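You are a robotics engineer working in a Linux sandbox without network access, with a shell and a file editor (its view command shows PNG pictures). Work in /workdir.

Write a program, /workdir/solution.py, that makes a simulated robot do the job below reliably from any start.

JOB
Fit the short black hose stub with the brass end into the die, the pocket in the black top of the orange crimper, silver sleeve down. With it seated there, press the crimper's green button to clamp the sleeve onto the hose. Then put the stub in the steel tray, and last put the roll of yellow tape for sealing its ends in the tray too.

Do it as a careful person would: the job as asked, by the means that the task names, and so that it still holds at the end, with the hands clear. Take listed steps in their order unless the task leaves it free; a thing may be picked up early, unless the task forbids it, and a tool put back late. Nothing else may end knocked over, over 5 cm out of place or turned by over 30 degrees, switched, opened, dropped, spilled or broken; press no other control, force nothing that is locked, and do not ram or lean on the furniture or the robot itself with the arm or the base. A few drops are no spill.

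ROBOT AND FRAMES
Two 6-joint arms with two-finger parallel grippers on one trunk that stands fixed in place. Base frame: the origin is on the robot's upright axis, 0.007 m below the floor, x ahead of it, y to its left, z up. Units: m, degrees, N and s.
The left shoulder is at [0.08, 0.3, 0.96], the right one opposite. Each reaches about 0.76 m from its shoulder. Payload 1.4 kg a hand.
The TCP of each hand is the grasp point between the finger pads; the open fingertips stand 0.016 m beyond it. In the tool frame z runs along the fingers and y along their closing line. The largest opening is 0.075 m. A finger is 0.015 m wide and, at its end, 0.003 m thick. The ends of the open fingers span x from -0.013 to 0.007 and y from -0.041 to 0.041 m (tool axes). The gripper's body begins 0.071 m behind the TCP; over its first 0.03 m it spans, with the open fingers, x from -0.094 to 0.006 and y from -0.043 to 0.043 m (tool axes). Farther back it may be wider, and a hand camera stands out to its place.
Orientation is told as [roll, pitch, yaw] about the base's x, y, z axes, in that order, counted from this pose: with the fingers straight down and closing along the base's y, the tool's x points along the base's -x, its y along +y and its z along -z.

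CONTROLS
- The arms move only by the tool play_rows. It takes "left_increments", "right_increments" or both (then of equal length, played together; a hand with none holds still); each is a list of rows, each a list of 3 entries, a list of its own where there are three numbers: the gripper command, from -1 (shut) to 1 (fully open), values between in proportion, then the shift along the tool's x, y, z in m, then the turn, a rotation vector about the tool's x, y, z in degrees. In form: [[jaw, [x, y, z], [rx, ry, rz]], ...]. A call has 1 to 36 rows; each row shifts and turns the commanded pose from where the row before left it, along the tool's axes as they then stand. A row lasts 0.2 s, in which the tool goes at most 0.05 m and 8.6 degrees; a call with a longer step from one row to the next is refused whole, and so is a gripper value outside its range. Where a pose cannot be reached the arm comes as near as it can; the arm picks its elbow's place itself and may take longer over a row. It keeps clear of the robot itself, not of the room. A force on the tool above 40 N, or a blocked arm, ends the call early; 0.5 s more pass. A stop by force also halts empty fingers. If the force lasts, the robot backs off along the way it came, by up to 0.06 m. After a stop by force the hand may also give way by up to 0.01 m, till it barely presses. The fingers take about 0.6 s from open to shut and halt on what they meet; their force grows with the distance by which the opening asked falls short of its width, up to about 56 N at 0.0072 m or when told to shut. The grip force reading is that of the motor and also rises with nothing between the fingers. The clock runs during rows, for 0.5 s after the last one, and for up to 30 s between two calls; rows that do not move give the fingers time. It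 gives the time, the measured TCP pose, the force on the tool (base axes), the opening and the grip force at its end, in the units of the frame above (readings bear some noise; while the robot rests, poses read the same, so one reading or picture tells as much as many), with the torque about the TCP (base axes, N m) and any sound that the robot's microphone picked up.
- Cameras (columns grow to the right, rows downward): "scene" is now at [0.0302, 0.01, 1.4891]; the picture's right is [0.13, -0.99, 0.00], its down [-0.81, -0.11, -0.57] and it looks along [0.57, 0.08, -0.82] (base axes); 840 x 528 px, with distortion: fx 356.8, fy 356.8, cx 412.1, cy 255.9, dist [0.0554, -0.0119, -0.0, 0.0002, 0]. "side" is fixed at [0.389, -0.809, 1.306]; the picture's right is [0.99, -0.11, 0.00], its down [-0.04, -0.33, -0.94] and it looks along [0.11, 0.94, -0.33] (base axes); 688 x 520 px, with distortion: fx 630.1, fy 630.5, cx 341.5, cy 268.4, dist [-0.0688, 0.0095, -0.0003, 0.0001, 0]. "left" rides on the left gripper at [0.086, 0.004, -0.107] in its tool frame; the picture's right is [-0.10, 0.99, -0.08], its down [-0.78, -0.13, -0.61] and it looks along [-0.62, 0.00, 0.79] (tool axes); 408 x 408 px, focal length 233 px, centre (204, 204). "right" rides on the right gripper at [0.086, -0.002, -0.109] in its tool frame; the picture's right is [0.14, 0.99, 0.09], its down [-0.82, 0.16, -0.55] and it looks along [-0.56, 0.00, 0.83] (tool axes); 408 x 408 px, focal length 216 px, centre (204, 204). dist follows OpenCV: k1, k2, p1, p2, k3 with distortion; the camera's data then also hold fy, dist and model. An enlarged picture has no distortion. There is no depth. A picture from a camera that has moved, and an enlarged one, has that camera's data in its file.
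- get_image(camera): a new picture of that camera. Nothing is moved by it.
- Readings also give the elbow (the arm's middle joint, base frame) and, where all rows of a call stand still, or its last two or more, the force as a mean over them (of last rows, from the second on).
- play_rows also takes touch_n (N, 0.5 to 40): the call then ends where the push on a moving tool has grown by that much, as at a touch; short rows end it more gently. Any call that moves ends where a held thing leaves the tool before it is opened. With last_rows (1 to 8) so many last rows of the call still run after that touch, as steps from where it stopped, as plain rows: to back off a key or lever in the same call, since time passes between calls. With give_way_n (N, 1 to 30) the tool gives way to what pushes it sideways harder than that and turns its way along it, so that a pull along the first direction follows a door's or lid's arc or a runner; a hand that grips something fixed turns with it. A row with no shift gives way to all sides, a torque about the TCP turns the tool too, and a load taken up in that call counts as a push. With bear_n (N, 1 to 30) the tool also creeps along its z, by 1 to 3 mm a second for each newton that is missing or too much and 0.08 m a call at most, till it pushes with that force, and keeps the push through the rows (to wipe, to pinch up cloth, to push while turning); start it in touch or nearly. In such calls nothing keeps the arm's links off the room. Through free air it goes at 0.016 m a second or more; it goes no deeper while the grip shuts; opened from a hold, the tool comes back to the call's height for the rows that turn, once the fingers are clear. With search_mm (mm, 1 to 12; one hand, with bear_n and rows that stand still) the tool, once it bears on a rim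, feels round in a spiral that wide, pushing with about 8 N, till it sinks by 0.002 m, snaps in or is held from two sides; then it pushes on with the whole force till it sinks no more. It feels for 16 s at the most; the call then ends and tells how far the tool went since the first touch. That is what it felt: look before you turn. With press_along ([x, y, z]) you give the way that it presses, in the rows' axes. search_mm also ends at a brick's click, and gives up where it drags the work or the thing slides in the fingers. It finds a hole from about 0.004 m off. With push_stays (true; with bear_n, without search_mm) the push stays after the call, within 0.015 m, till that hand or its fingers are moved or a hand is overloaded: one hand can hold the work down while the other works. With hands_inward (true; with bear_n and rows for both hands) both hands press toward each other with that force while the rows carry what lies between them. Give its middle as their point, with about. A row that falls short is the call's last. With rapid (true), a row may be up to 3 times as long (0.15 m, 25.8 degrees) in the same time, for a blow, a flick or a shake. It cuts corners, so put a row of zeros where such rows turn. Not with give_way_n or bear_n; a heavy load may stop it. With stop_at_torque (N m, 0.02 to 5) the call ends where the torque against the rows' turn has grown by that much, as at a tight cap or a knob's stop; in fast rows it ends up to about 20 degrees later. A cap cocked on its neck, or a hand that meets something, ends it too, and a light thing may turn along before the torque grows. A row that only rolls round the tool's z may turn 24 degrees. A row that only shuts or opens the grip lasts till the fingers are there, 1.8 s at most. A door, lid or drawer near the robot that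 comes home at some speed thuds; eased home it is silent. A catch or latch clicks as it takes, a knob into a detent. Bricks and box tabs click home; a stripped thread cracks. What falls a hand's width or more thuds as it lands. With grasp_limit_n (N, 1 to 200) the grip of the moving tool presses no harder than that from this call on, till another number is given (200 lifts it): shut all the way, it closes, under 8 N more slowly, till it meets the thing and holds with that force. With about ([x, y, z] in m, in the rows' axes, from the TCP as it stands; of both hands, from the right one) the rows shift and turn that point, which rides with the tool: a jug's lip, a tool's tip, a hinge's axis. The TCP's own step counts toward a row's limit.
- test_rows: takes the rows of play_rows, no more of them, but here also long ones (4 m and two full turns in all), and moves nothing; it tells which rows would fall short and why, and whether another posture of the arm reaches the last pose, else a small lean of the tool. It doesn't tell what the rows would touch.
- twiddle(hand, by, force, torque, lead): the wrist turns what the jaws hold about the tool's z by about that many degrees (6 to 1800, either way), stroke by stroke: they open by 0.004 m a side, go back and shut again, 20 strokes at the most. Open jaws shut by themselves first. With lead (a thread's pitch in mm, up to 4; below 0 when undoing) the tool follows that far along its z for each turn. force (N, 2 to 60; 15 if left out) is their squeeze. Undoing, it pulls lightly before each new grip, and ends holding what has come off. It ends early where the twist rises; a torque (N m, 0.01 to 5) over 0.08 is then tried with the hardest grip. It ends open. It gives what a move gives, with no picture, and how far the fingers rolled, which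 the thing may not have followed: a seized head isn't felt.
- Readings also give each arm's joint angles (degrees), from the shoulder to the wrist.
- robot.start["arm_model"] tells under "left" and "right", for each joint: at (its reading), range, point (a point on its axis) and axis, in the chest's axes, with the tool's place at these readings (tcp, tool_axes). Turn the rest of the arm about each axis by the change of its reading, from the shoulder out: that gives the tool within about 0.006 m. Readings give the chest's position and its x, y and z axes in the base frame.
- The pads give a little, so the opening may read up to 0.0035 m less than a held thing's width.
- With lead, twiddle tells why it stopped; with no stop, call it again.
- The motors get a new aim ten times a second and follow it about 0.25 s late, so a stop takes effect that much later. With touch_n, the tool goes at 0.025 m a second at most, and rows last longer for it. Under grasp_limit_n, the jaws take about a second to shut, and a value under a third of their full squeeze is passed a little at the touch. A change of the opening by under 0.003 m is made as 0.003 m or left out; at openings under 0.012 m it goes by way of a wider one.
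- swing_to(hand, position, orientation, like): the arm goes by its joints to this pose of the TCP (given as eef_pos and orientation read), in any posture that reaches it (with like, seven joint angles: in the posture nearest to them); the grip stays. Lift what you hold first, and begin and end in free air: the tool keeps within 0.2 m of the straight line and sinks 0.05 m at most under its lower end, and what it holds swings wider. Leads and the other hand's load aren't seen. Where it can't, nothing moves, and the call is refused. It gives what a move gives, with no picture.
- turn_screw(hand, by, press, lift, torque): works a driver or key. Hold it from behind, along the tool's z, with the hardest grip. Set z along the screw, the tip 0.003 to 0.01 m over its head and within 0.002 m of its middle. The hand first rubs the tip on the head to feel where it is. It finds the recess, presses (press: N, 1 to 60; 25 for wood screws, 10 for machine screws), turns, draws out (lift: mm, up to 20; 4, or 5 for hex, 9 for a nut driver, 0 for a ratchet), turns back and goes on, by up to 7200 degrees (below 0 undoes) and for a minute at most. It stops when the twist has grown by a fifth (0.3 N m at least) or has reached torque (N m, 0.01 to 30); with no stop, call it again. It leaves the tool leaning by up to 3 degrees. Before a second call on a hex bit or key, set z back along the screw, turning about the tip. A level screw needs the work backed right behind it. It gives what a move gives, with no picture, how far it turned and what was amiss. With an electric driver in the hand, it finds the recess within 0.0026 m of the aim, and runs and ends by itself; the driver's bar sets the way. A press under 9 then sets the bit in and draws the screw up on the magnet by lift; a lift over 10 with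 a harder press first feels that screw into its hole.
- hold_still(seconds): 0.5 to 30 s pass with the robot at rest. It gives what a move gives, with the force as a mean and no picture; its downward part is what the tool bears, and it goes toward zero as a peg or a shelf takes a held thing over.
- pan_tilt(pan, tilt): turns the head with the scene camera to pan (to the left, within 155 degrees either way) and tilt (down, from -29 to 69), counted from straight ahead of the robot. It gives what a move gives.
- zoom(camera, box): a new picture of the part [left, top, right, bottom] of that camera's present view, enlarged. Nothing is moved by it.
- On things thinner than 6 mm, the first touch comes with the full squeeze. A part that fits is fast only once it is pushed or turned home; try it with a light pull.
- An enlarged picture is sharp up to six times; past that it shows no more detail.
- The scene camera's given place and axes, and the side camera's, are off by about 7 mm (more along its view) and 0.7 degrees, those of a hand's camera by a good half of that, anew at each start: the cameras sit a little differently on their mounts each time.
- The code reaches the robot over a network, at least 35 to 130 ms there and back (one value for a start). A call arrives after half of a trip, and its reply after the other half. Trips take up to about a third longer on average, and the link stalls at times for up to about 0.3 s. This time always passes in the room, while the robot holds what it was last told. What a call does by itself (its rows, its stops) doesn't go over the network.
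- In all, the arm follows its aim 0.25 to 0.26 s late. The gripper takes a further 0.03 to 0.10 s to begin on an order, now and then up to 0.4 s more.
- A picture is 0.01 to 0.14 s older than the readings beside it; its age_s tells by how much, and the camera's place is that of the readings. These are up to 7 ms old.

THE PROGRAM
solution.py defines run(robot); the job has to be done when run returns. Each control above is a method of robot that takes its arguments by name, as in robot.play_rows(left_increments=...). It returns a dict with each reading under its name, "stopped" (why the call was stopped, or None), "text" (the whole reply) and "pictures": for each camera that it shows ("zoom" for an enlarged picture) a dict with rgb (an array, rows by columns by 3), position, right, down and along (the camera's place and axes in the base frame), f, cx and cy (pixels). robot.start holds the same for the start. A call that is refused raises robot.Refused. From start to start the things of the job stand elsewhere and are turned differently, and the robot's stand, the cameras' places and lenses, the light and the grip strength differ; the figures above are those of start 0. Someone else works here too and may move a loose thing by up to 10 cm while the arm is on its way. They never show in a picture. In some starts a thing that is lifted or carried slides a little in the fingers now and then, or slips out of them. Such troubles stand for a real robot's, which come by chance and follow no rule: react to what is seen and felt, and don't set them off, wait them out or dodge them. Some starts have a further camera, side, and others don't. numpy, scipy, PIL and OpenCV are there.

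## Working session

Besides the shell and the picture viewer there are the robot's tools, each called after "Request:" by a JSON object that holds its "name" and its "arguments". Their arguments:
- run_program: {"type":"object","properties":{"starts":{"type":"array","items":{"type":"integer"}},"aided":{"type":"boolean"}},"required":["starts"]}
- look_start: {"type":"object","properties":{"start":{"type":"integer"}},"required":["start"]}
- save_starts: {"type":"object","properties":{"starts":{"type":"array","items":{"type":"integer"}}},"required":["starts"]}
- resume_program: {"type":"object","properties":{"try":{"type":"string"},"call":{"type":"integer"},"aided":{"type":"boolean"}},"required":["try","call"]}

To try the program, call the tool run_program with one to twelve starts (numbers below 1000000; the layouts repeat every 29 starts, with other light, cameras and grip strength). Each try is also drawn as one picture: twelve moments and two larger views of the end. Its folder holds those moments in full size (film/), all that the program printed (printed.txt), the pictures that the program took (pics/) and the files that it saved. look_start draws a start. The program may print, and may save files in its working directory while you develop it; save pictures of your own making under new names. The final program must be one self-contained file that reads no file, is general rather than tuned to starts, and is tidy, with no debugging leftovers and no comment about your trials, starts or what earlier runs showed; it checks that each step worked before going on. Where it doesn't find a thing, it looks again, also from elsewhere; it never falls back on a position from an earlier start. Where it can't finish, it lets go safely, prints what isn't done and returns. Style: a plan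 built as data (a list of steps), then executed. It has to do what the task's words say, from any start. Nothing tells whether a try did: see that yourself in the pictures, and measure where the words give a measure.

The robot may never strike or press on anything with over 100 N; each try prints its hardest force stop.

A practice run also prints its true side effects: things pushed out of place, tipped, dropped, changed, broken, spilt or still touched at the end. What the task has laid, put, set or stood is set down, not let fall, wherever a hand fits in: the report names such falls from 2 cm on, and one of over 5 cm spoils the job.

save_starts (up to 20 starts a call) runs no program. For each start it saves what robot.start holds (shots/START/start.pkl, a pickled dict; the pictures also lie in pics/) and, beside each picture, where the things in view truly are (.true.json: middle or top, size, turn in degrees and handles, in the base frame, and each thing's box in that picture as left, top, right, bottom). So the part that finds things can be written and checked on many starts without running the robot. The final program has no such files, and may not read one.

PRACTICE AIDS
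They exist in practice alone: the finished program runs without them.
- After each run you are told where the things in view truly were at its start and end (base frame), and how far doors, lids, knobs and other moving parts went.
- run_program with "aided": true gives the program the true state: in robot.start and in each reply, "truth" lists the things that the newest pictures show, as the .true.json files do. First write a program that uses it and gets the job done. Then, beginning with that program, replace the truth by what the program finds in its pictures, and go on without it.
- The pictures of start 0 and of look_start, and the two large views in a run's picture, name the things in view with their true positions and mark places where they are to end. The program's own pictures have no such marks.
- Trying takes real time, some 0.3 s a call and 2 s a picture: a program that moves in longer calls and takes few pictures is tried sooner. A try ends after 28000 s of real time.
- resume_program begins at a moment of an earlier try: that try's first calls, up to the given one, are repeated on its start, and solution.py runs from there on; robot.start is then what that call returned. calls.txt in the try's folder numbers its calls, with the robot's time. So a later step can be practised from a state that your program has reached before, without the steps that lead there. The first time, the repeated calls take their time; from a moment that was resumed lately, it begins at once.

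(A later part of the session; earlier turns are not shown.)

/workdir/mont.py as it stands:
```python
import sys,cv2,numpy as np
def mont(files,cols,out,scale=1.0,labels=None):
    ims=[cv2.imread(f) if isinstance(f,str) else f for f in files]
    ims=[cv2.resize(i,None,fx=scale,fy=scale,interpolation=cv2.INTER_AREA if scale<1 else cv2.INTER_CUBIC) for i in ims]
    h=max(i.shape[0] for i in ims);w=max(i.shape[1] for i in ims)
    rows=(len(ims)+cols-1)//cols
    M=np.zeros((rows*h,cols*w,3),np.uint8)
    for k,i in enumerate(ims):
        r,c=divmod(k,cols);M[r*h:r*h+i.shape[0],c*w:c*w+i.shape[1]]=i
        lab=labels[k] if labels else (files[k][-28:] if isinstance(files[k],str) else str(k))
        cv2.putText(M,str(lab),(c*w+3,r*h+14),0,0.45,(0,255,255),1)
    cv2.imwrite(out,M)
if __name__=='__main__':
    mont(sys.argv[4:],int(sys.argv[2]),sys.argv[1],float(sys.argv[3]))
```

```bash
cd /workdir; cat > lib0.py <<'E'
import numpy as np, pickle, cv2, time
from scipy.spatial.transform import Rotation as Ro
np.set_printoptions(precision=4,suppress=True,linewidth=160)
DOWN=np.diag([-1.,1,-1])
def rot(axis,deg): return Ro.from_euler(axis,deg,degrees=True).as_matrix()
def tool(pitch,yaw,roll=0): return rot('z',yaw)@rot('y',-pitch)@DOWN@rot('z',roll)
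BASE={'left':np.array([.06,.3,.96]),'right':np.array([.06,-.3,.96])}
L1,L2,BEND=.264,np.hypot(.245,.06),np.degrees(np.arctan2(.06,.245))
def fk(hand,q):
    A=rot('z',q[0]);p=BASE[hand]+A@[.02,0,0]
    A=A@rot('y',q[1]);p=p+A@[0,0,L1]
    A=A@rot('y',q[2]-90);p=p+A@[.245,0,.06]
    A=A@rot('y',q[3]);p=p+A@[.074,0,0]
    A=A@rot('z',q[4])@rot('x',q[5])@rot('y',90)
    return p+A@[.044,0,.1663],A
def ik(hand,p,R):
    w=p-R@[.044,0,.1663]-BASE[hand]
    q0=np.degrees(np.arctan2(w[1],w[0]));A=rot('z',-q0);w=A@w;z=A@R[:,2]
    tilt=np.degrees(np.arctan2(-z[2],z[0]));q4=np.degrees(np.arcsin(np.clip(z[1],-1,1)))
    j=w-rot('y',tilt)@[.074,0,0]-[.02,0,0];d=np.hypot(j[0],j[2])
    e=np.degrees(np.arccos(np.clip((d*d-L1*L1-L2*L2)/(2*L1*L2),-1,1)))
    q1=np.degrees(np.arctan2(j[0],j[2])-np.arctan2(L2*np.sin(np.radians(e)),L1+L2*np.cos(np.radians(e))))
    q2=e+BEND;q3=tilt-(q1+q2-90)
    M=(rot('z',q0)@rot('y',tilt)@rot('z',q4)).T@R@rot('y',-90)
    q=np.array([q0,q1,q2,q3,q4,np.degrees(np.arctan2(M[2,1],M[1,1]))])
    return q,L1+L2-d
def proj(p,P):
    d=np.array(P)-p['position'];x,y,z=d@p['right'],d@p['down'],d@p['along'];x=x/z;y=y/z
    k=p.get('dist',np.zeros(5));r2=x*x+y*y;s=1+k[0]*r2+k[1]*r2*r2
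    return np.stack([p['cx']+p['f']*x*s,p['cy']+p.get('fy',p['f'])*y*s],-1),z
class Bot:
    def __init__(s,robot):
        s.r=robot;s.last=robot.start;s.cmd={h:s.pose(h) for h in BASE};s.jaw={h:1 for h in BASE};s.T={};s.log=[];s.upd(robot.start)
    def upd(s,r):
        for t in r.get('truth') or []: s.T[t['name']]=t
        if 'left_eef_pos' in r: s.last=r
        return r
    def pose(s,h):
        return np.array(s.last[h+'_eef_pos']),Ro.from_euler('xyz',s.last[h+'_orientation'],degrees=True).as_matrix()@DOWN
    def rows(s,h,poses):
        p0,R0=s.cmd[h];rows=[]
        for p,R in poses:
            rows.append([s.jaw[h],(R0.T@(p-p0)).tolist(),Ro.from_matrix(R0.T@R).as_rotvec(degrees=True).tolist()]);p0,R0=p,R
        return rows
    def play(s,h,poses,**kw):
        for i in range(0,len(poses),36):
            r=s.upd(s.r.play_rows(**{h+'_increments':s.rows(h,poses[i:i+36])},**kw));s.cmd[h]=poses[i:i+36][-1]
            s.show(h)
        return r
    def show(s,h):
        r=s.last;p,R=s.pose(h);pc,Rc=s.cmd[h]
        extra=[l for l in r['text'].split('\n') if not l.startswith(('left_','right_','chest','head','time_s','left joints','right joints'))]
        print(h[0],r['time_s'],p,'err',((p-pc)*1e3).round(1),Ro.from_matrix(R@Rc.T).as_rotvec(degrees=True).round(1),'F',r[h+'_force'],'w',r[h+'_gripper_width'],r[h+'_grasp_force'],r[h+'_joint angles'],r['stopped'],extra)
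    def line(s,h,p,R=None,step=.03,ang=8,**kw):
        p0,R0=s.cmd[h];p=np.array(p);R=R0 if R is None else R
        v=Ro.from_matrix(R0.T@R).as_rotvec()
        n=int(max(1,np.ceil(np.linalg.norm(p-p0)/step),np.ceil(np.degrees(np.linalg.norm(v))/ang)))
        return s.play(h,[(p0+(p-p0)*t,R0@Ro.from_rotvec(v*t).as_matrix()) for t in np.arange(1,n+1)/n],**kw)
    def joint(s,h,p,R,**kw):
        q0,_=ik(h,*s.cmd[h]);q1,m=ik(h,np.array(p),R);print('  ik',q1.round(1),round(m,4))
        for n in range(1,200):
            P=[fk(h,q0+(q1-q0)*t) for t in np.arange(1,n+1)/n];rows=s.rows(h,P)
            if max(np.linalg.norm(r[1]) for r in rows)<.045 and max(np.linalg.norm(r[2]) for r in rows)<8.3: break
        return s.play(h,P,**kw)
    def grip(s,h,j,**kw):
        s.jaw[h]=j;return s.play(h,[s.cmd[h]],**kw)
    def keep(s,r,name,tag):
        pic=r['pictures'][name];s.log.append(dict(tag=tag,pic=pic,truth=r.get('truth'),state={k:v for k,v in s.last.items() if k not in('pictures','text')}));return pic
    def img(s,cam,tag=''):
        return s.keep(s.upd(s.r.get_image(camera=cam)),cam,cam+' '+tag)
    def zoom(s,cam,box,tag=''):
        return s.keep(s.upd(s.r.zoom(camera=cam,box=[int(b) for b in box])),'zoom',cam+' zoom '+tag)
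    def zoomat(s,pic,cam,P,w,tag=''):
        c,z=proj(pic,P);H,W=pic['rgb'].shape[:2];h=w*pic['f']/z;k=H/W
        return s.zoom(cam,np.clip([c[0]-h,c[1]-h*k,c[0]+h,c[1]+h*k],0,[W,H,W,H]),tag)
    def save(s): pickle.dump(s.log,open('log.pkl','wb'))
E
cat > e1.py <<'E'
def run(robot):
    b=Bot(robot);h='right'
    try:
        print(ik(h,*b.pose(h)),b.last['right_joint angles'])
        for i in range(3): b.play(h,[b.cmd[h]])
        b.joint(h,[.36,-.3,1.1],tool(40,0))
        for i in range(3): b.play(h,[b.cmd[h]])
        b.joint('left',[.36,.3,1.1],tool(40,0))
        b.joint('left',[.58,.05,1.08],tool(55,-55))
        robot.pan_tilt(pan=-10,tilt=40)
        sc=b.img('scene');b.img('left');b.zoom('left',[0,0,408,408]);b.zoom('left',[100,0,300,200]);b.zoom('right',[100,130,300,330]);sd=b.img('side')
        st=np.array(b.T['hydraulic hose stub']['centre']);d=st-BASE[h];yaw=np.degrees(np.arctan2(d[1],d[0]));R=tool(90,yaw)
        b.joint(h,st+[0,0,.03]-R[:,2]*.07,R)
        b.img('right');b.zoom('right',[80,60,330,310]);b.zoomat(sd,'side',b.pose(h)[0]-R[:,2]*.05,.16);b.zoomat(sc,'scene',b.pose(h)[0]-R[:,2]*.05,.2)
        for i in range(6): b.line(h,b.cmd[h][0]+[0,0,.002])
        for i in range(6): b.line(h,b.cmd[h][0]+[0,0,-.002])
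        for i in range(5): b.line(h,b.cmd[h][0]+[0,.002,0])
        for i in range(5): b.line(h,b.cmd[h][0]+[0,-.002,0])
        b.line(h,b.cmd[h][0]+[0,0,.17])
        R=tool(90,0)
        b.joint(h,[.7,-.3,1.16],R)
        print(robot.test_rows(right_increments=[[1,[0,0,.01],[0,0,0]]]*12)['text'],ik(h,np.array([.78,-.3,1.16]),R))
        for i in range(9): b.line(h,b.cmd[h][0]+[.01,0,0]);print(ik(h,*b.cmd[h]))
        b.line(h,[.7,-.3,1.16])
    finally: b.save()
E
cat lib0.py e1.py > solution.py
cat > vl.py <<'E'
import sys,pickle,glob
from mont import mont
f=sorted(glob.glob(f'runs/{sys.argv[1]}*/log.pkl'))[-1];L=pickle.load(open(f,'rb'))
idx=eval(sys.argv[4]) if len(sys.argv)>4 else range(len(L))
mont([L[i]['pic']['rgb'][...,::-1].copy() for i in idx],int(sys.argv[2]),'v/a.png',float(sys.argv[3]),[f"{i} {L[i]['tag']}" for i in idx])
E
```

```text
(no output)
```

Request:
{"name": "run_program", "arguments": {"starts": [2], "aided": true}}

```text
start 2: the program ran to its end; ended at 44 s after 56 calls; force stops 0; side effects: none; picture: runs/004_start2/film.png
truly, at the start (base frame, m): hydraulic hose stub middle [0.58, -0.174, 0.959], turned -86.0 degrees; crimp button middle [0.736, -0.315, 0.914], slid to -0.0 (shut 0.0, open 0.004); parts tray middle [0.579, 0.058, 0.895], turned -151.0 degrees; electrical tape roll middle [0.54, 0.239, 0.887], turned 54.0 degrees; wheel spacer middle [0.751, 0.287, 0.886], turned 134.0 degrees; crimper jaw middle [0.828, -0.239, 0.957], slid to 0.0 (shut 0.0, open 0.018); drill chuck middle [0.686, 0.485, 1.169], turned to 0.0 degrees (shut 0.0, open 360.0)
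truly, at the end (base frame, m): hydraulic hose stub middle [0.58, -0.174, 0.959], turned -86.0 degrees; crimp button middle [0.736, -0.315, 0.914], slid to -0.0 (shut 0.0, open 0.004); parts tray middle [0.579, 0.058, 0.895], turned -151.0 degrees; electrical tape roll middle [0.54, 0.239, 0.887], turned 54.0 degrees; crimper jaw middle [0.828, -0.239, 0.957], slid to 0.0 (shut 0.0, open 0.018); wheel spacer middle [0.751, 0.287, 0.886], turned 134.0 degrees; heater hose middle [0.962, 0.117, 0.886]
truly, parts that move: crimp button slides from 0 (shut) to 4 (open) mm: -0 at the start, -0 to -0 on the way, -0 at the end; crimper jaw slides from 0 (shut) to 18 (open) mm: 0 at the start, 0 to 0 on the way, 0 at the end; drill chuck turns from 0 (shut) to 360 (open) degrees: 0 at the start, 0 to 0 on the way, 0 at the end; drill press switch turns from 0 (shut) to 90 (open) degrees: -0 at the start, -0 to -0 on the way, -0 at the end; drill quill slides from 0 (shut) to 85 (open) mm: -0 at the start, -0 to -0 on the way, -0 at the end
.868 , -9.4293,  0.    ,  0.    ]), np.float64(0.056455135001807544))
r 36.8 [ 0.7165 -0.2984  1.1646] err [-3.5  1.6  4.6] [-0.1 -0.6  0.3] F [-10.1, 0.2, -4.0] w 0.0751 0.1 [0.1, 33.2, 0.0, 64.8, -8.7, 89.9, -0.1] None []
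(array([ 0.    , 34.3066, 63.5544, -7.861 ,  0.    ,  0.    ]), np.float64(0.047949360893371096))
r 37.5 [ 0.7269 -0.2985  1.1659] err [-3.1  1.5  5.9] [-0.1 -0.6  0.2] F [-9.3, 0.4, -3.7] w 0.0751 0.0 [0.1, 36.3, 0.0, 59.7, -6.6, 89.9, -0.1] None []
(array([ 0.    , 37.2332, 58.8248, -6.058 ,  0.    ,  0.    ]), np.float64(0.03938559530981561))
r 38.3 [ 0.7371 -0.2988  1.1651] err [-2.9  1.2  5.1] [-0.1 -0.7  0.2] F [-11.1, -0.1, -3.7] w 0.0751 0.1 [0.1, 39.4, 0.0, 54.6, -4.7, 89.9, -0.1] None []
(array([ 0.    , 40.4136, 53.5332, -3.9468,  0.    ,  0.    ]), np.float64(0.03076690715777297))
r 39.0 [ 0.7474 -0.299   1.1662] err [-2.6  1.   6.2] [-0.1 -0.6  0.1] F [-12.5, 1.6, -5.6] w 0.0751 0.0 [0.1, 43.2, 0.0, 48.0, -1.7, 90.0, -0.1] None []
(array([ 0.    , 43.9766, 47.418 , -1.3946,  0.    ,  0.    ]), np.float64(0.02209617025121452))
r 39.8 [ 0.7575 -0.2987  1.1665] err [-2.5  1.3  6.5] [-0.2 -0.6  0.1] F [-15.4, 0.5, -5.1] w 0.0751 0.1 [0.1, 47.4, 0.0, 40.5, 1.5, 90.1, -0.2] None []
(array([ 0.    , 48.2014, 39.9103,  1.8883,  0.    ,  0.    ]), np.float64(0.013376076967894113))
r 40.6 [ 0.7677 -0.2994  1.1666] err [-2.3  0.6  6.6] [-0.2 -0.7 -0.1] F [-12.4, -1.0, -4.0] w 0.0751 0.0 [0.1, 53.2, 0.0, 29.7, 6.4, 90.2, -0.2] None []
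(array([ 0.    , 54.028 , 29.0889,  6.8831,  0.    ,  0.    ]), np.float64(0.00460915095065817))
r 41.4 [ 0.7732 -0.2992  1.1666] err [-6.8  0.8  6.6] [-0.3 -0.6 -0.1] F [-6.4, -0.1, 0.5] w 0.0751 0.0 [0.1, 59.2, 0.0, 18.1, 12.1, 90.3, -0.3] None ['right hand out of reach, approached as far as the arm can: row 1 (row 1: the arm is stretched; short by 0.005 m and 0.0 degrees)']
(array([ 0.    , 62.0415, 13.7608, 14.1977,  0.    ,  0.    ]), np.float64(-0.004202241092864933))
r 42.1 [ 0.7732 -0.2996  1.167 ] err [-16.8   0.4   7. ] [-0.2 -0.7 -0.1] F [-4.7, 1.2, -0.3] w 0.0751 0.0 [0.1, 59.2, 0.0, 17.9, 12.1, 90.2, -0.3] None ['right hand out of reach, approached as far as the arm can: row 1 (row 1: the arm is stretched; short by 0.009 m and 0.0 degrees)']
(array([ 0.    , 62.549 , 13.7608, 13.6902,  0.    ,  0.    ]), np.float64(-0.01305587843806677))
r 43.5 [ 0.6881 -0.3006  1.1536] err [-11.9  -0.6  -6.4] [-0.1  0.6  0.1] F [6.8, -0.3, 2.1] w 0.0751 0.2 [-0.1, 26.1, 0.0, 77.0, -12.5, 89.8, -0.1] None []
```

```bash
cd /workdir; head -48 runs/004_start2/printed.txt | sed 's/ w 0.07[0-9]* [0-9.]*//; s/None \[\]//' | cut -c1-420; python3 vl.py 004 3 0.75 "[1,3,4,6,7,8,9,5]"
```

```text
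(array([-0.2954, 26.7467, 93.3687, 59.5849,  0.101 , -0.1954]), np.float64(0.1195727709247475)) [-0.3, 26.8, 0.0, 93.4, 59.6, 89.9, -0.2]
r 0.8 [ 0.3981 -0.3019  0.8842] err [ 0.  -0.3  0. ] [ 0.   0.  -0.1] F [-0.3, -0.2, -0.6] [-0.4, 26.8, 0.0, 93.4, 59.6, 89.9, -0.2] 
r 1.6 [ 0.3981 -0.3019  0.8842] err [ 0.  -0.3  0. ] [ 0.   0.  -0.1] F [0.6, 0.0, -0.1] [-0.4, 26.8, 0.0, 93.4, 59.6, 89.9, -0.2] 
r 2.3 [ 0.3981 -0.3019  0.8842] err [ 0.  -0.3  0. ] [ 0.   0.  -0.1] F [-0.9, 0.2, 0.1] [-0.4, 26.8, 0.0, 93.4, 59.6, 89.9, -0.2] 
  ik [  0.  -16.   96.8  59.3   0.    0. ] 0.1296
r 4.1 [ 0.3582 -0.3013  1.1019] err [-1.8 -1.3  1.9] [ 0.2  0.2 -0. ] F [0.2, -1.8, 1.3] [-0.5, -16.0, 0.0, 96.2, 60.1, 89.5, -0.2] 
r 4.8 [ 0.3582 -0.3013  1.102 ] err [-1.8 -1.3  2. ] [ 0.2  0.2 -0. ] F [0.7, -1.2, 1.7] [-0.5, -16.1, 0.0, 96.2, 60.1, 89.5, -0.2] 
r 5.6 [ 0.3582 -0.3013  1.102 ] err [-1.8 -1.3  2. ] [ 0.2  0.2 -0. ] F [1.5, -0.6, 1.5] [-0.5, -16.1, 0.0, 96.2, 60.1, 89.5, -0.2] 
r 6.4 [ 0.3582 -0.3013  1.102 ] err [-1.8 -1.3  2. ] [ 0.2  0.2 -0. ] F [1.3, -1.3, 1.4] [-0.5, -16.1, 0.0, 96.2, 60.1, 89.5, -0.2] 
  ik [  0.  -16.   96.8  59.3   0.    0. ] 0.1296
l 8.2 [0.3599 0.2988 1.1015] err [-0.1 -1.2  1.5] [-0.  -0.2 -0.1] F [1.9, 0.1, 2.2] [0.3, -16.1, 0.0, 96.5, 59.4, 90.1, 0.1] 
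  ik [-19.2  42.3  37.   51.5 -28.6  22.5] 0.0105
l 10.4 [0.5813 0.0516 1.0832] err [1.3 1.6 3.2] [-0.1 -0.3  0.6] F [-11.8, 2.8, -7.3] [19.1, 42.3, 0.0, 36.5, 51.6, 61.8, -22.1] 
  ik [ 13.6   8.1 144.  -62.1  -0.    0. ] 0.2989
r 14.6 [ 0.5136 -0.1925  0.9937] err [ 1.6 -2.   4.7] [ 0.1 -0.2 -0.6] F [2.8, -0.7, 0.3] [13.6, 7.5, 0.0, 143.4, -61.1, 90.6, 0.1] 
r 15.6 [ 0.5134 -0.1926  0.9937] err [ 1.4 -2.1  2.7] [ 0.2 -0.2 -0.5] F [0.6, 1.2, 3.3] [13.5, 7.5, 0.0, 143.5, -61.3, 90.4, 0.1] 
r 16.4 [ 0.5132 -0.1914  0.9937] err [ 1.2 -0.9  0.7] [ 0.2 -0.2 -0.4] F [-1.0, 0.0, 0.7] [13.6, 7.5, 0.0, 143.5, -61.3, 90.4, 0.1] 
r 17.2 [ 0.5131 -0.1914  0.9937] err [ 1.1 -0.9 -1.3] [ 0.1 -0.1 -0.4] F [2.9, 0.4, -2.1] [13.6, 7.4, 0.0, 143.5, -61.1, 90.4, 0.1] 
r 17.9 [ 0.5127 -0.1917  0.9934] err [ 0.7 -1.2 -3.6] [ 0.1  0.1 -0.4] F [-0.7, 0.1, -2.4] [13.6, 7.2, 0.0, 143.5, -60.5, 90.4, 0.1] 
r 18.7 [ 0.5118 -0.1919  0.995 ] err [-0.2 -1.4 -4. ] [ 0.1  0.3 -0.4] F [1.4, -0.8, -1.0] [13.6, 6.5, 0.0, 143.5, -59.7, 90.4, 0.1] 
r 19.5 [ 0.5116 -0.1921  0.9947] err [-0.4 -1.6 -6.3] [ 0.   0.5 -0.5] F [0.6, 0.2, -1.9] [13.6, 6.4, 0.0, 143.4, -59.4, 90.4, 0.1] 
r 20.2 [ 0.5117 -0.1926  0.9945] err [-0.3 -2.1 -4.5] [ 0.   0.5 -0.4] F [-0.9, -1.4, -2.0] [13.5, 6.5, 0.0, 143.5, -59.5, 90.3, 0.1] 
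r 21.0 [ 0.5118 -0.1919  0.9951] err [-0.2 -1.4 -1.9] [ 0.   0.3 -0.4] F [-0.2, 0.2, 0.1] [13.6, 6.5, 0.0, 143.5, -59.7, 90.4, 0.1] 
r 21.8 [ 0.5121 -0.1922  0.9968] err [ 0.1 -1.7  1.8] [ 0.1 -0.2 -0.4] F [0.8, -0.5, 2.6] [13.5, 6.5, 0.0, 143.5, -60.3, 90.4, 0.1] 
r 22.6 [ 0.5127 -0.192   0.9976] err [ 0.7 -1.5  4.6] [ 0.2 -0.4 -0.4] F [-0.5, 1.3, 2.1] [13.5, 6.7, 0.0, 143.6, -60.8, 90.4, 0.1] 
r 23.3 [ 0.513  -0.1919  0.9956] err [ 1.  -1.4  4.6] [ 0.2 -0.4 -0.4] F [0.2, -0.4, 2.9] [13.5, 7.1, 0.0, 143.6, -61.2, 90.4, 0.1] 
r 24.1 [ 0.5125 -0.1916  0.993 ] err [ 0.5 -1.1  4. ] [ 0.2 -0.4 -0.4] F [-0.3, -0.6, 1.9] [13.6, 7.6, 0.0, 143.8, -61.9, 90.4, 0.1] 
r 24.8 [ 0.5125 -0.1902  0.9918] err [ 0.5 -1.7  2.8] [ 0.2 -0.2 -0.3] F [-0.3, -0.7, 2.4] [13.8, 7.8, 0.0, 143.8, -61.9, 90.5, 0.1] 
r 25.6 [ 0.5116 -0.1875  0.9922] err [-0.4 -1.   3.2] [ 0.2 -0.2 -0. ] F [-2.2, -1.1, 0.9] [14.2, 7.7, 0.0, 143.8, -61.9, 90.6, 0.1] 
r 26.4 [ 0.5109 -0.1844  0.9918] err [-1.1  0.1  2.8] [ 0.2 -0.2  0.2] F [-0.9, -1.0, 0.9] [14.7, 7.8, 0.0, 143.8, -62.0, 90.9, 0.1] 
r 27.1 [ 0.5106 -0.1834  0.9916] err [-1.4 -0.9  2.6] [ 0.2 -0.2  0.1] F [-2.7, -0.5, 0.3] [14.9, 7.8, 0.0, 143.8, -62.0, 91.2, 0.2] 
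r 27.9 [ 0.5104 -0.1821  0.9891] err [-1.6 -1.6  0.1] [0.1 0.  0.1] F [-1.8, -1.6, 0.7] [15.2, 8.2, 0.0, 143.8, -62.0, 91.5, 0.2] 
r 28.7 [ 0.511  -0.1832  0.9892] err [-1.  -0.7  0.2] [ 0.1  0.  -0. ] F [0.1, -0.3, 0.8] [15.0, 8.2, 0.0, 143.8, -62.0, 91.3, 0.1] 
r 29.4 [ 0.5113 -0.184   0.989 ] err [-0.7  0.5  0. ] [ 0.1  0.  -0.1] F [-1.3, 0.3, 1.7] [14.9, 8.2, 0.0, 143.8, -62.0, 91.3, 0.1] 
r 30.2 [ 0.5116 -0.1856  0.9891] err [-0.4  0.9  0.1] [ 0.1  0.  -0.1] F [-2.9, 0.1, 0.6] [14.6, 8.2, 0.0, 143.8, -62.0, 91.1, 0.1] 
r 31.0 [ 0.5121 -0.1878  0.9893] err [0.1 0.7 0.3] [ 0.1 -0.  -0.2] F [2.4, 1.2, 0.4] [14.3, 8.2, 0.0, 143.9, -62.0, 90.9, 0.1] 
r 31.7 [ 0.5122 -0.1892  0.9891] err [0.2 1.3 0.1] [ 0.1  0.  -0.2] F [1.8, 1.4, 0.1] [13.9, 8.2, 0.0, 143.8, -62.0, 90.5, 0.1] 
r 33.5 [ 0.5127 -0.1903  1.1517] err [ 0.7  0.2 -7.3] [ 0.   0.5 -0.2] F [0.7, 0.4, -4.2] [13.7, -9.9, 0.0, 118.8, -18.4, 90.3, 0.1] 
  ik [  0.   29.   71.9 -10.8   0.    0. ] 0.0649
r 35.2 [ 0.6959 -0.299   1.1663] err [-4.1  1.   6.3] [-0.1 -0.8  0.2] F [-10.7, 0.3, -3.8] [0.1, 27.8, 0.0, 72.9, -11.5, 89.8, -0.1] 
right hand would fall short: row 8, 9, 10, 11, 12 (row 8: the arm is stretched; short by 0.004 m and 0.0 degrees; no clear posture reaches the last pose from here) (array([ 0.    , 62.0415, 13.7608, 14.1977,  0.    ,  0.    ]), np.float64(-0.004202241092864933))
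r 36.0 [ 0.7064 -0.2989  1.1637] err [-3.6  1.1  3.7] [-0.1 -0.5  0.2] F [-9.0, 0.2, -2.9] [0.1, 30.6, 0.0, 69.0, -10.0, 89.9, -0.1] 
(array([ 0.    , 31.5613, 67.868 , -9.4293,  0.    ,  0.    ]), np.float64(0.056455135001807544))
r 36.8 [ 0.7165 -0.2984  1.1646] err [-3.5  1.6  4.6] [-0.1 -0.6  0.3] F [-10.1, 0.2, -4.0] [0.1, 33.2, 0.0, 64.8, -8.7, 89.9, -0.1] 
(array([ 0.    , 34.3066, 63.5544, -7.861 ,  0.    ,  0.    ]), np.float64(0.047949360893371096))
r 37.5 [ 0.7269 -0.2985  1.1659] err [-3.1  1.5  5.9] [-0.1 -0.6  0.2] F [-9.3, 0.4, -3.7] [0.1, 36.3, 0.0, 59.7, -6.6, 89.9, -0.1] 
(array([ 0.    , 37.2332, 58.8248, -6.058 ,  0.    ,  0.    ]), np.float64(0.03938559530981561))
r 38.3 [ 0.7371 -0.2988  1.1651] err [-2.9  1.2  5.1] [-0.1 -0.7  0.2] F [-11.1, -0.1, -3.7] [0.1, 39.4, 0.0, 54.6, -4.7, 89.9, -0.1] 
```

View /workdir/v/a.png

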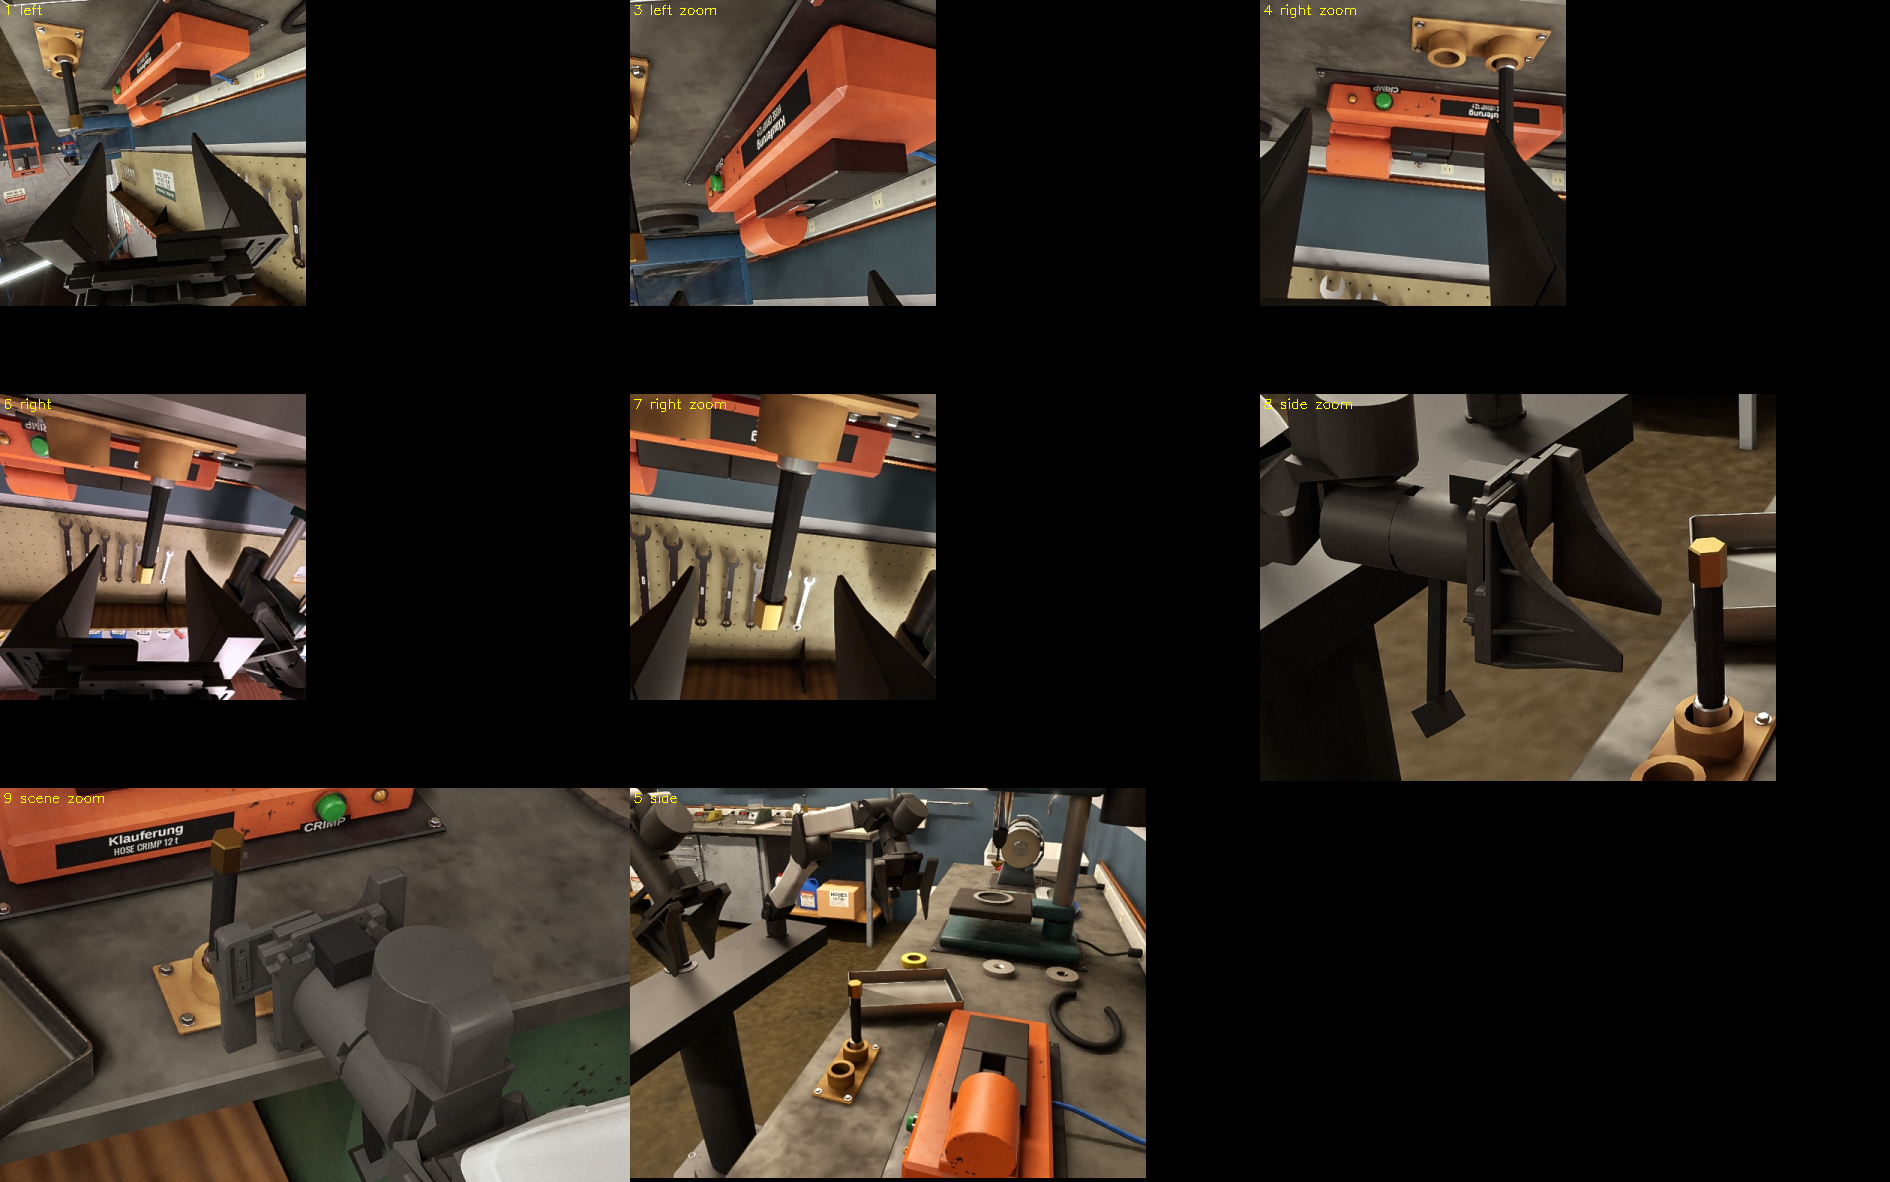

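```bash
cd /workdir; cat > m1.py <<'E'
from lib0 import *
import json
def load(f):
    p={k:(np.array(v) if isinstance(v,list) else v) for k,v in json.load(open(f+'.json')).items()};p['rgb']=cv2.imread(f+'.png')[...,::-1].copy();return p
def ray(p,u): return p['along']+p['right']*(u[0]-p['cx'])/p['f']+p['down']*(u[1]-p['cy'])/p['f']
if __name__=='__main__':
  O=np.array([.663,-.047,.881]);R=rot('z',4.2)
  def bp(p,u,ax,val):
    o=R.T@(p['position']-O);d=R.T@ray(p,u);return o+d*(val-o[ax])/d[ax]
  p=load('runs/002_start11/pics/004_zoom');q=load('runs/002_start11/pics/005_zoom');b=load('runs/002_start11/pics/006_zoom');s=load('runs/002_start11/pics/007_zoom')
  c=bp(b,(339,814-526),2,.036);print('btn face',c);O=O+R@(c-[-.105,-.1,.036])
  for n,u,z in [('body bl',(53,243),.06),('body fl top',(56,433),.06),('body fr top',(686,324),.06),('body fl bot',(74,495),.004),('body fr bot',(682,388),.004),('plate fr',(733,421),.004),('plate bl',(33,277),.004),('blk bl',(152,220),.1),('blk fl',(165,324),.1),('blk fl bot',(171,367),.06),('rail fr bot',(509,313),.06),('sad fl',(514,305),.06),('sad fr',(670,279),.06)]: print(n,bp(p,u,2,z))
  for n,u,z in [('blk br',(1020-840,75),.1),('blk fr',(1095-840,401),.1),('rail1 fl',(1115-840,398),.1),('rail1 bl',(1097-840,292),.1),('rail1 fr',(1655-840,311),.1),('rail2 fl',(1060-840,165),.1),('rail2 bl',(1040-840,72),.1),('rail2 fr',(1568-840,89),.1),('jaw bl',(1260-840,163),.097),('jaw fl',(1282-840,250),.097),('jaw fr',(1425-840,229),.097)]: print(n,bp(q,u,2,z))
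  for n,u in [('lab tl',(125,446)),('lab bl',(131,477)),('lab tr',(405,397)),('lab br',(405,428)),('c tl',(513,411)),('c br',(590,409)),('ch',(63,447)),('ch',(688,338)),('bot',(74,495)),('bot',(682,388))]: print(n,bp(p,u,0,-.09))
  for n,u in [('btn l',(259,825-526)),('btn r',(418,802-526))]: print(n,bp(b,u,0,-.105))
  for u in [(487,147),(481,175),(492,220),(510,262),(513,281)]: print('cylL',bp(p,u,1,-.086))
  for u in [(655,124),(668,145),(676,195),(672,230),(662,248)]: print('cylR',bp(p,u,1,-.19))
  for u in [(1162,606),(1207,592),(1240,612),(1230,642),(1190,655),(1155,640)]: print('hex',bp(s,(u[0]-840,u[1]-526),2,.156))
  c=bp(s,(1197-840,624-526),2,.156);print(c)
  for n,u in [('hose l',(1187,800)),('hose r',(1249,792)),('sl l',(1193,890)),('sl r',(1268,878)),('hexbot',(1203,682)),('sltop',(1229,873)),('sock',(1228,898)),('sock l',(1150,905)),('sock in l',(1172,902))]: print(n,bp(s,(u[0]-840,u[1]-526),0,c[0]))
  for u in [(1076,882),(1561,783),(1619,960)]: print('plate',bp(s,(u[0]-840,u[1]-526),2,.006)-c)
  print('sock2',bp(s,(1453-840,848-526),2,.036)-c)
E
python3 m1.py
```

```text
btn face [-0.0997 -0.0871  0.036 ]
body bl [0.0845 0.1824 0.06  ]
body fl top [-0.0823  0.1834  0.06  ]
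body fr top [-0.0858 -0.1853  0.06  ]
body fl bot [-0.0805  0.1859  0.004 ]
body fr bot [-0.0865 -0.1881  0.004 ]
plate fr [-0.1207 -0.2091  0.004 ]
plate bl [0.1217 0.208  0.004 ]
blk bl [0.0413 0.1155 0.1   ]
blk fl [-0.0526  0.1145  0.1   ]
blk fl bot [-0.0462  0.1176  0.06  ]
rail fr bot [-0.0503 -0.0846  0.06  ]
sad fl [-0.0442 -0.0893  0.06  ]
sad fr [-0.0452 -0.1893  0.06  ]
blk br [0.0404 0.0185 0.1   ]
blk fr [-0.0546  0.0192  0.1   ]
rail1 fl [-0.0547  0.0157  0.1   ]
rail1 bl [-0.0258  0.0142  0.1   ]
rail1 fr [-0.0558 -0.083   0.1   ]
rail2 fl [0.0117 0.0152 0.1   ]
rail2 bl [0.0404 0.0146 0.1   ]
rail2 fr [ 0.0103 -0.0828  0.1   ]
jaw bl [ 0.0066 -0.0219  0.097 ]
jaw fl [-0.0191 -0.0212  0.097 ]
jaw fr [-0.0198 -0.0481  0.097 ]
lab tl [-0.09    0.1486  0.0477]
lab bl [-0.09    0.1504  0.021 ]
lab tr [-0.09   -0.0117  0.0458]
lab br [-0.09   -0.0103  0.019 ]
c tl [-0.09   -0.077   0.0161]
c br [-0.09   -0.1264  0.0046]
ch [-0.09    0.1807  0.056 ]
ch [-0.09   -0.1859  0.0521]
bot [-0.09    0.1838  0.0148]
bot [-0.09   -0.1864  0.008 ]
btn l [-0.105  -0.0882  0.0368]
btn r [-0.105  -0.1117  0.0354]
cylL [ 0.0089 -0.086   0.1411]
cylL [ 0.0258 -0.086   0.1076]
cylL [-0.0023 -0.086   0.0941]
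cylL [-0.0466 -0.086   0.0976]
cylL [-0.0538 -0.086   0.0889]
cylR [ 0.0058 -0.19    0.1416]
cylR [-0.0178 -0.19    0.1428]
cylR [-0.038  -0.19    0.1207]
cylR [-0.0381 -0.19    0.0937]
cylR [-0.0257 -0.19    0.069 ]
hex [-0.2293  0.0587  0.156 ]
hex [-0.2275  0.0464  0.156 ]
hex [-0.2364  0.0391  0.156 ]
hex [-0.2457  0.0432  0.156 ]
hex [-0.2474  0.054   0.156 ]
hex [-0.2402  0.0621  0.156 ]
[-0.2376  0.0507  0.156 ]
hose l [-0.2376  0.0609  0.0798]
hose r [-0.2376  0.0432  0.0775]
sl l [-0.2376  0.0637  0.0342]
sl r [-0.2376  0.0411  0.0321]
hexbot [-0.2376  0.0514  0.1315]
sltop [-0.2376  0.0524  0.0391]
sock [-0.2376  0.0538  0.026 ]
sock l [-0.2376  0.077   0.0312]
sock in l [-0.2376  0.0704  0.0303]
plate [ 0.0305  0.0483 -0.15  ]
plate [ 0.0292 -0.1095 -0.15  ]
plate [-0.0381 -0.1097 -0.15  ]
sock2 [-0.0059 -0.0656 -0.12  ]
```

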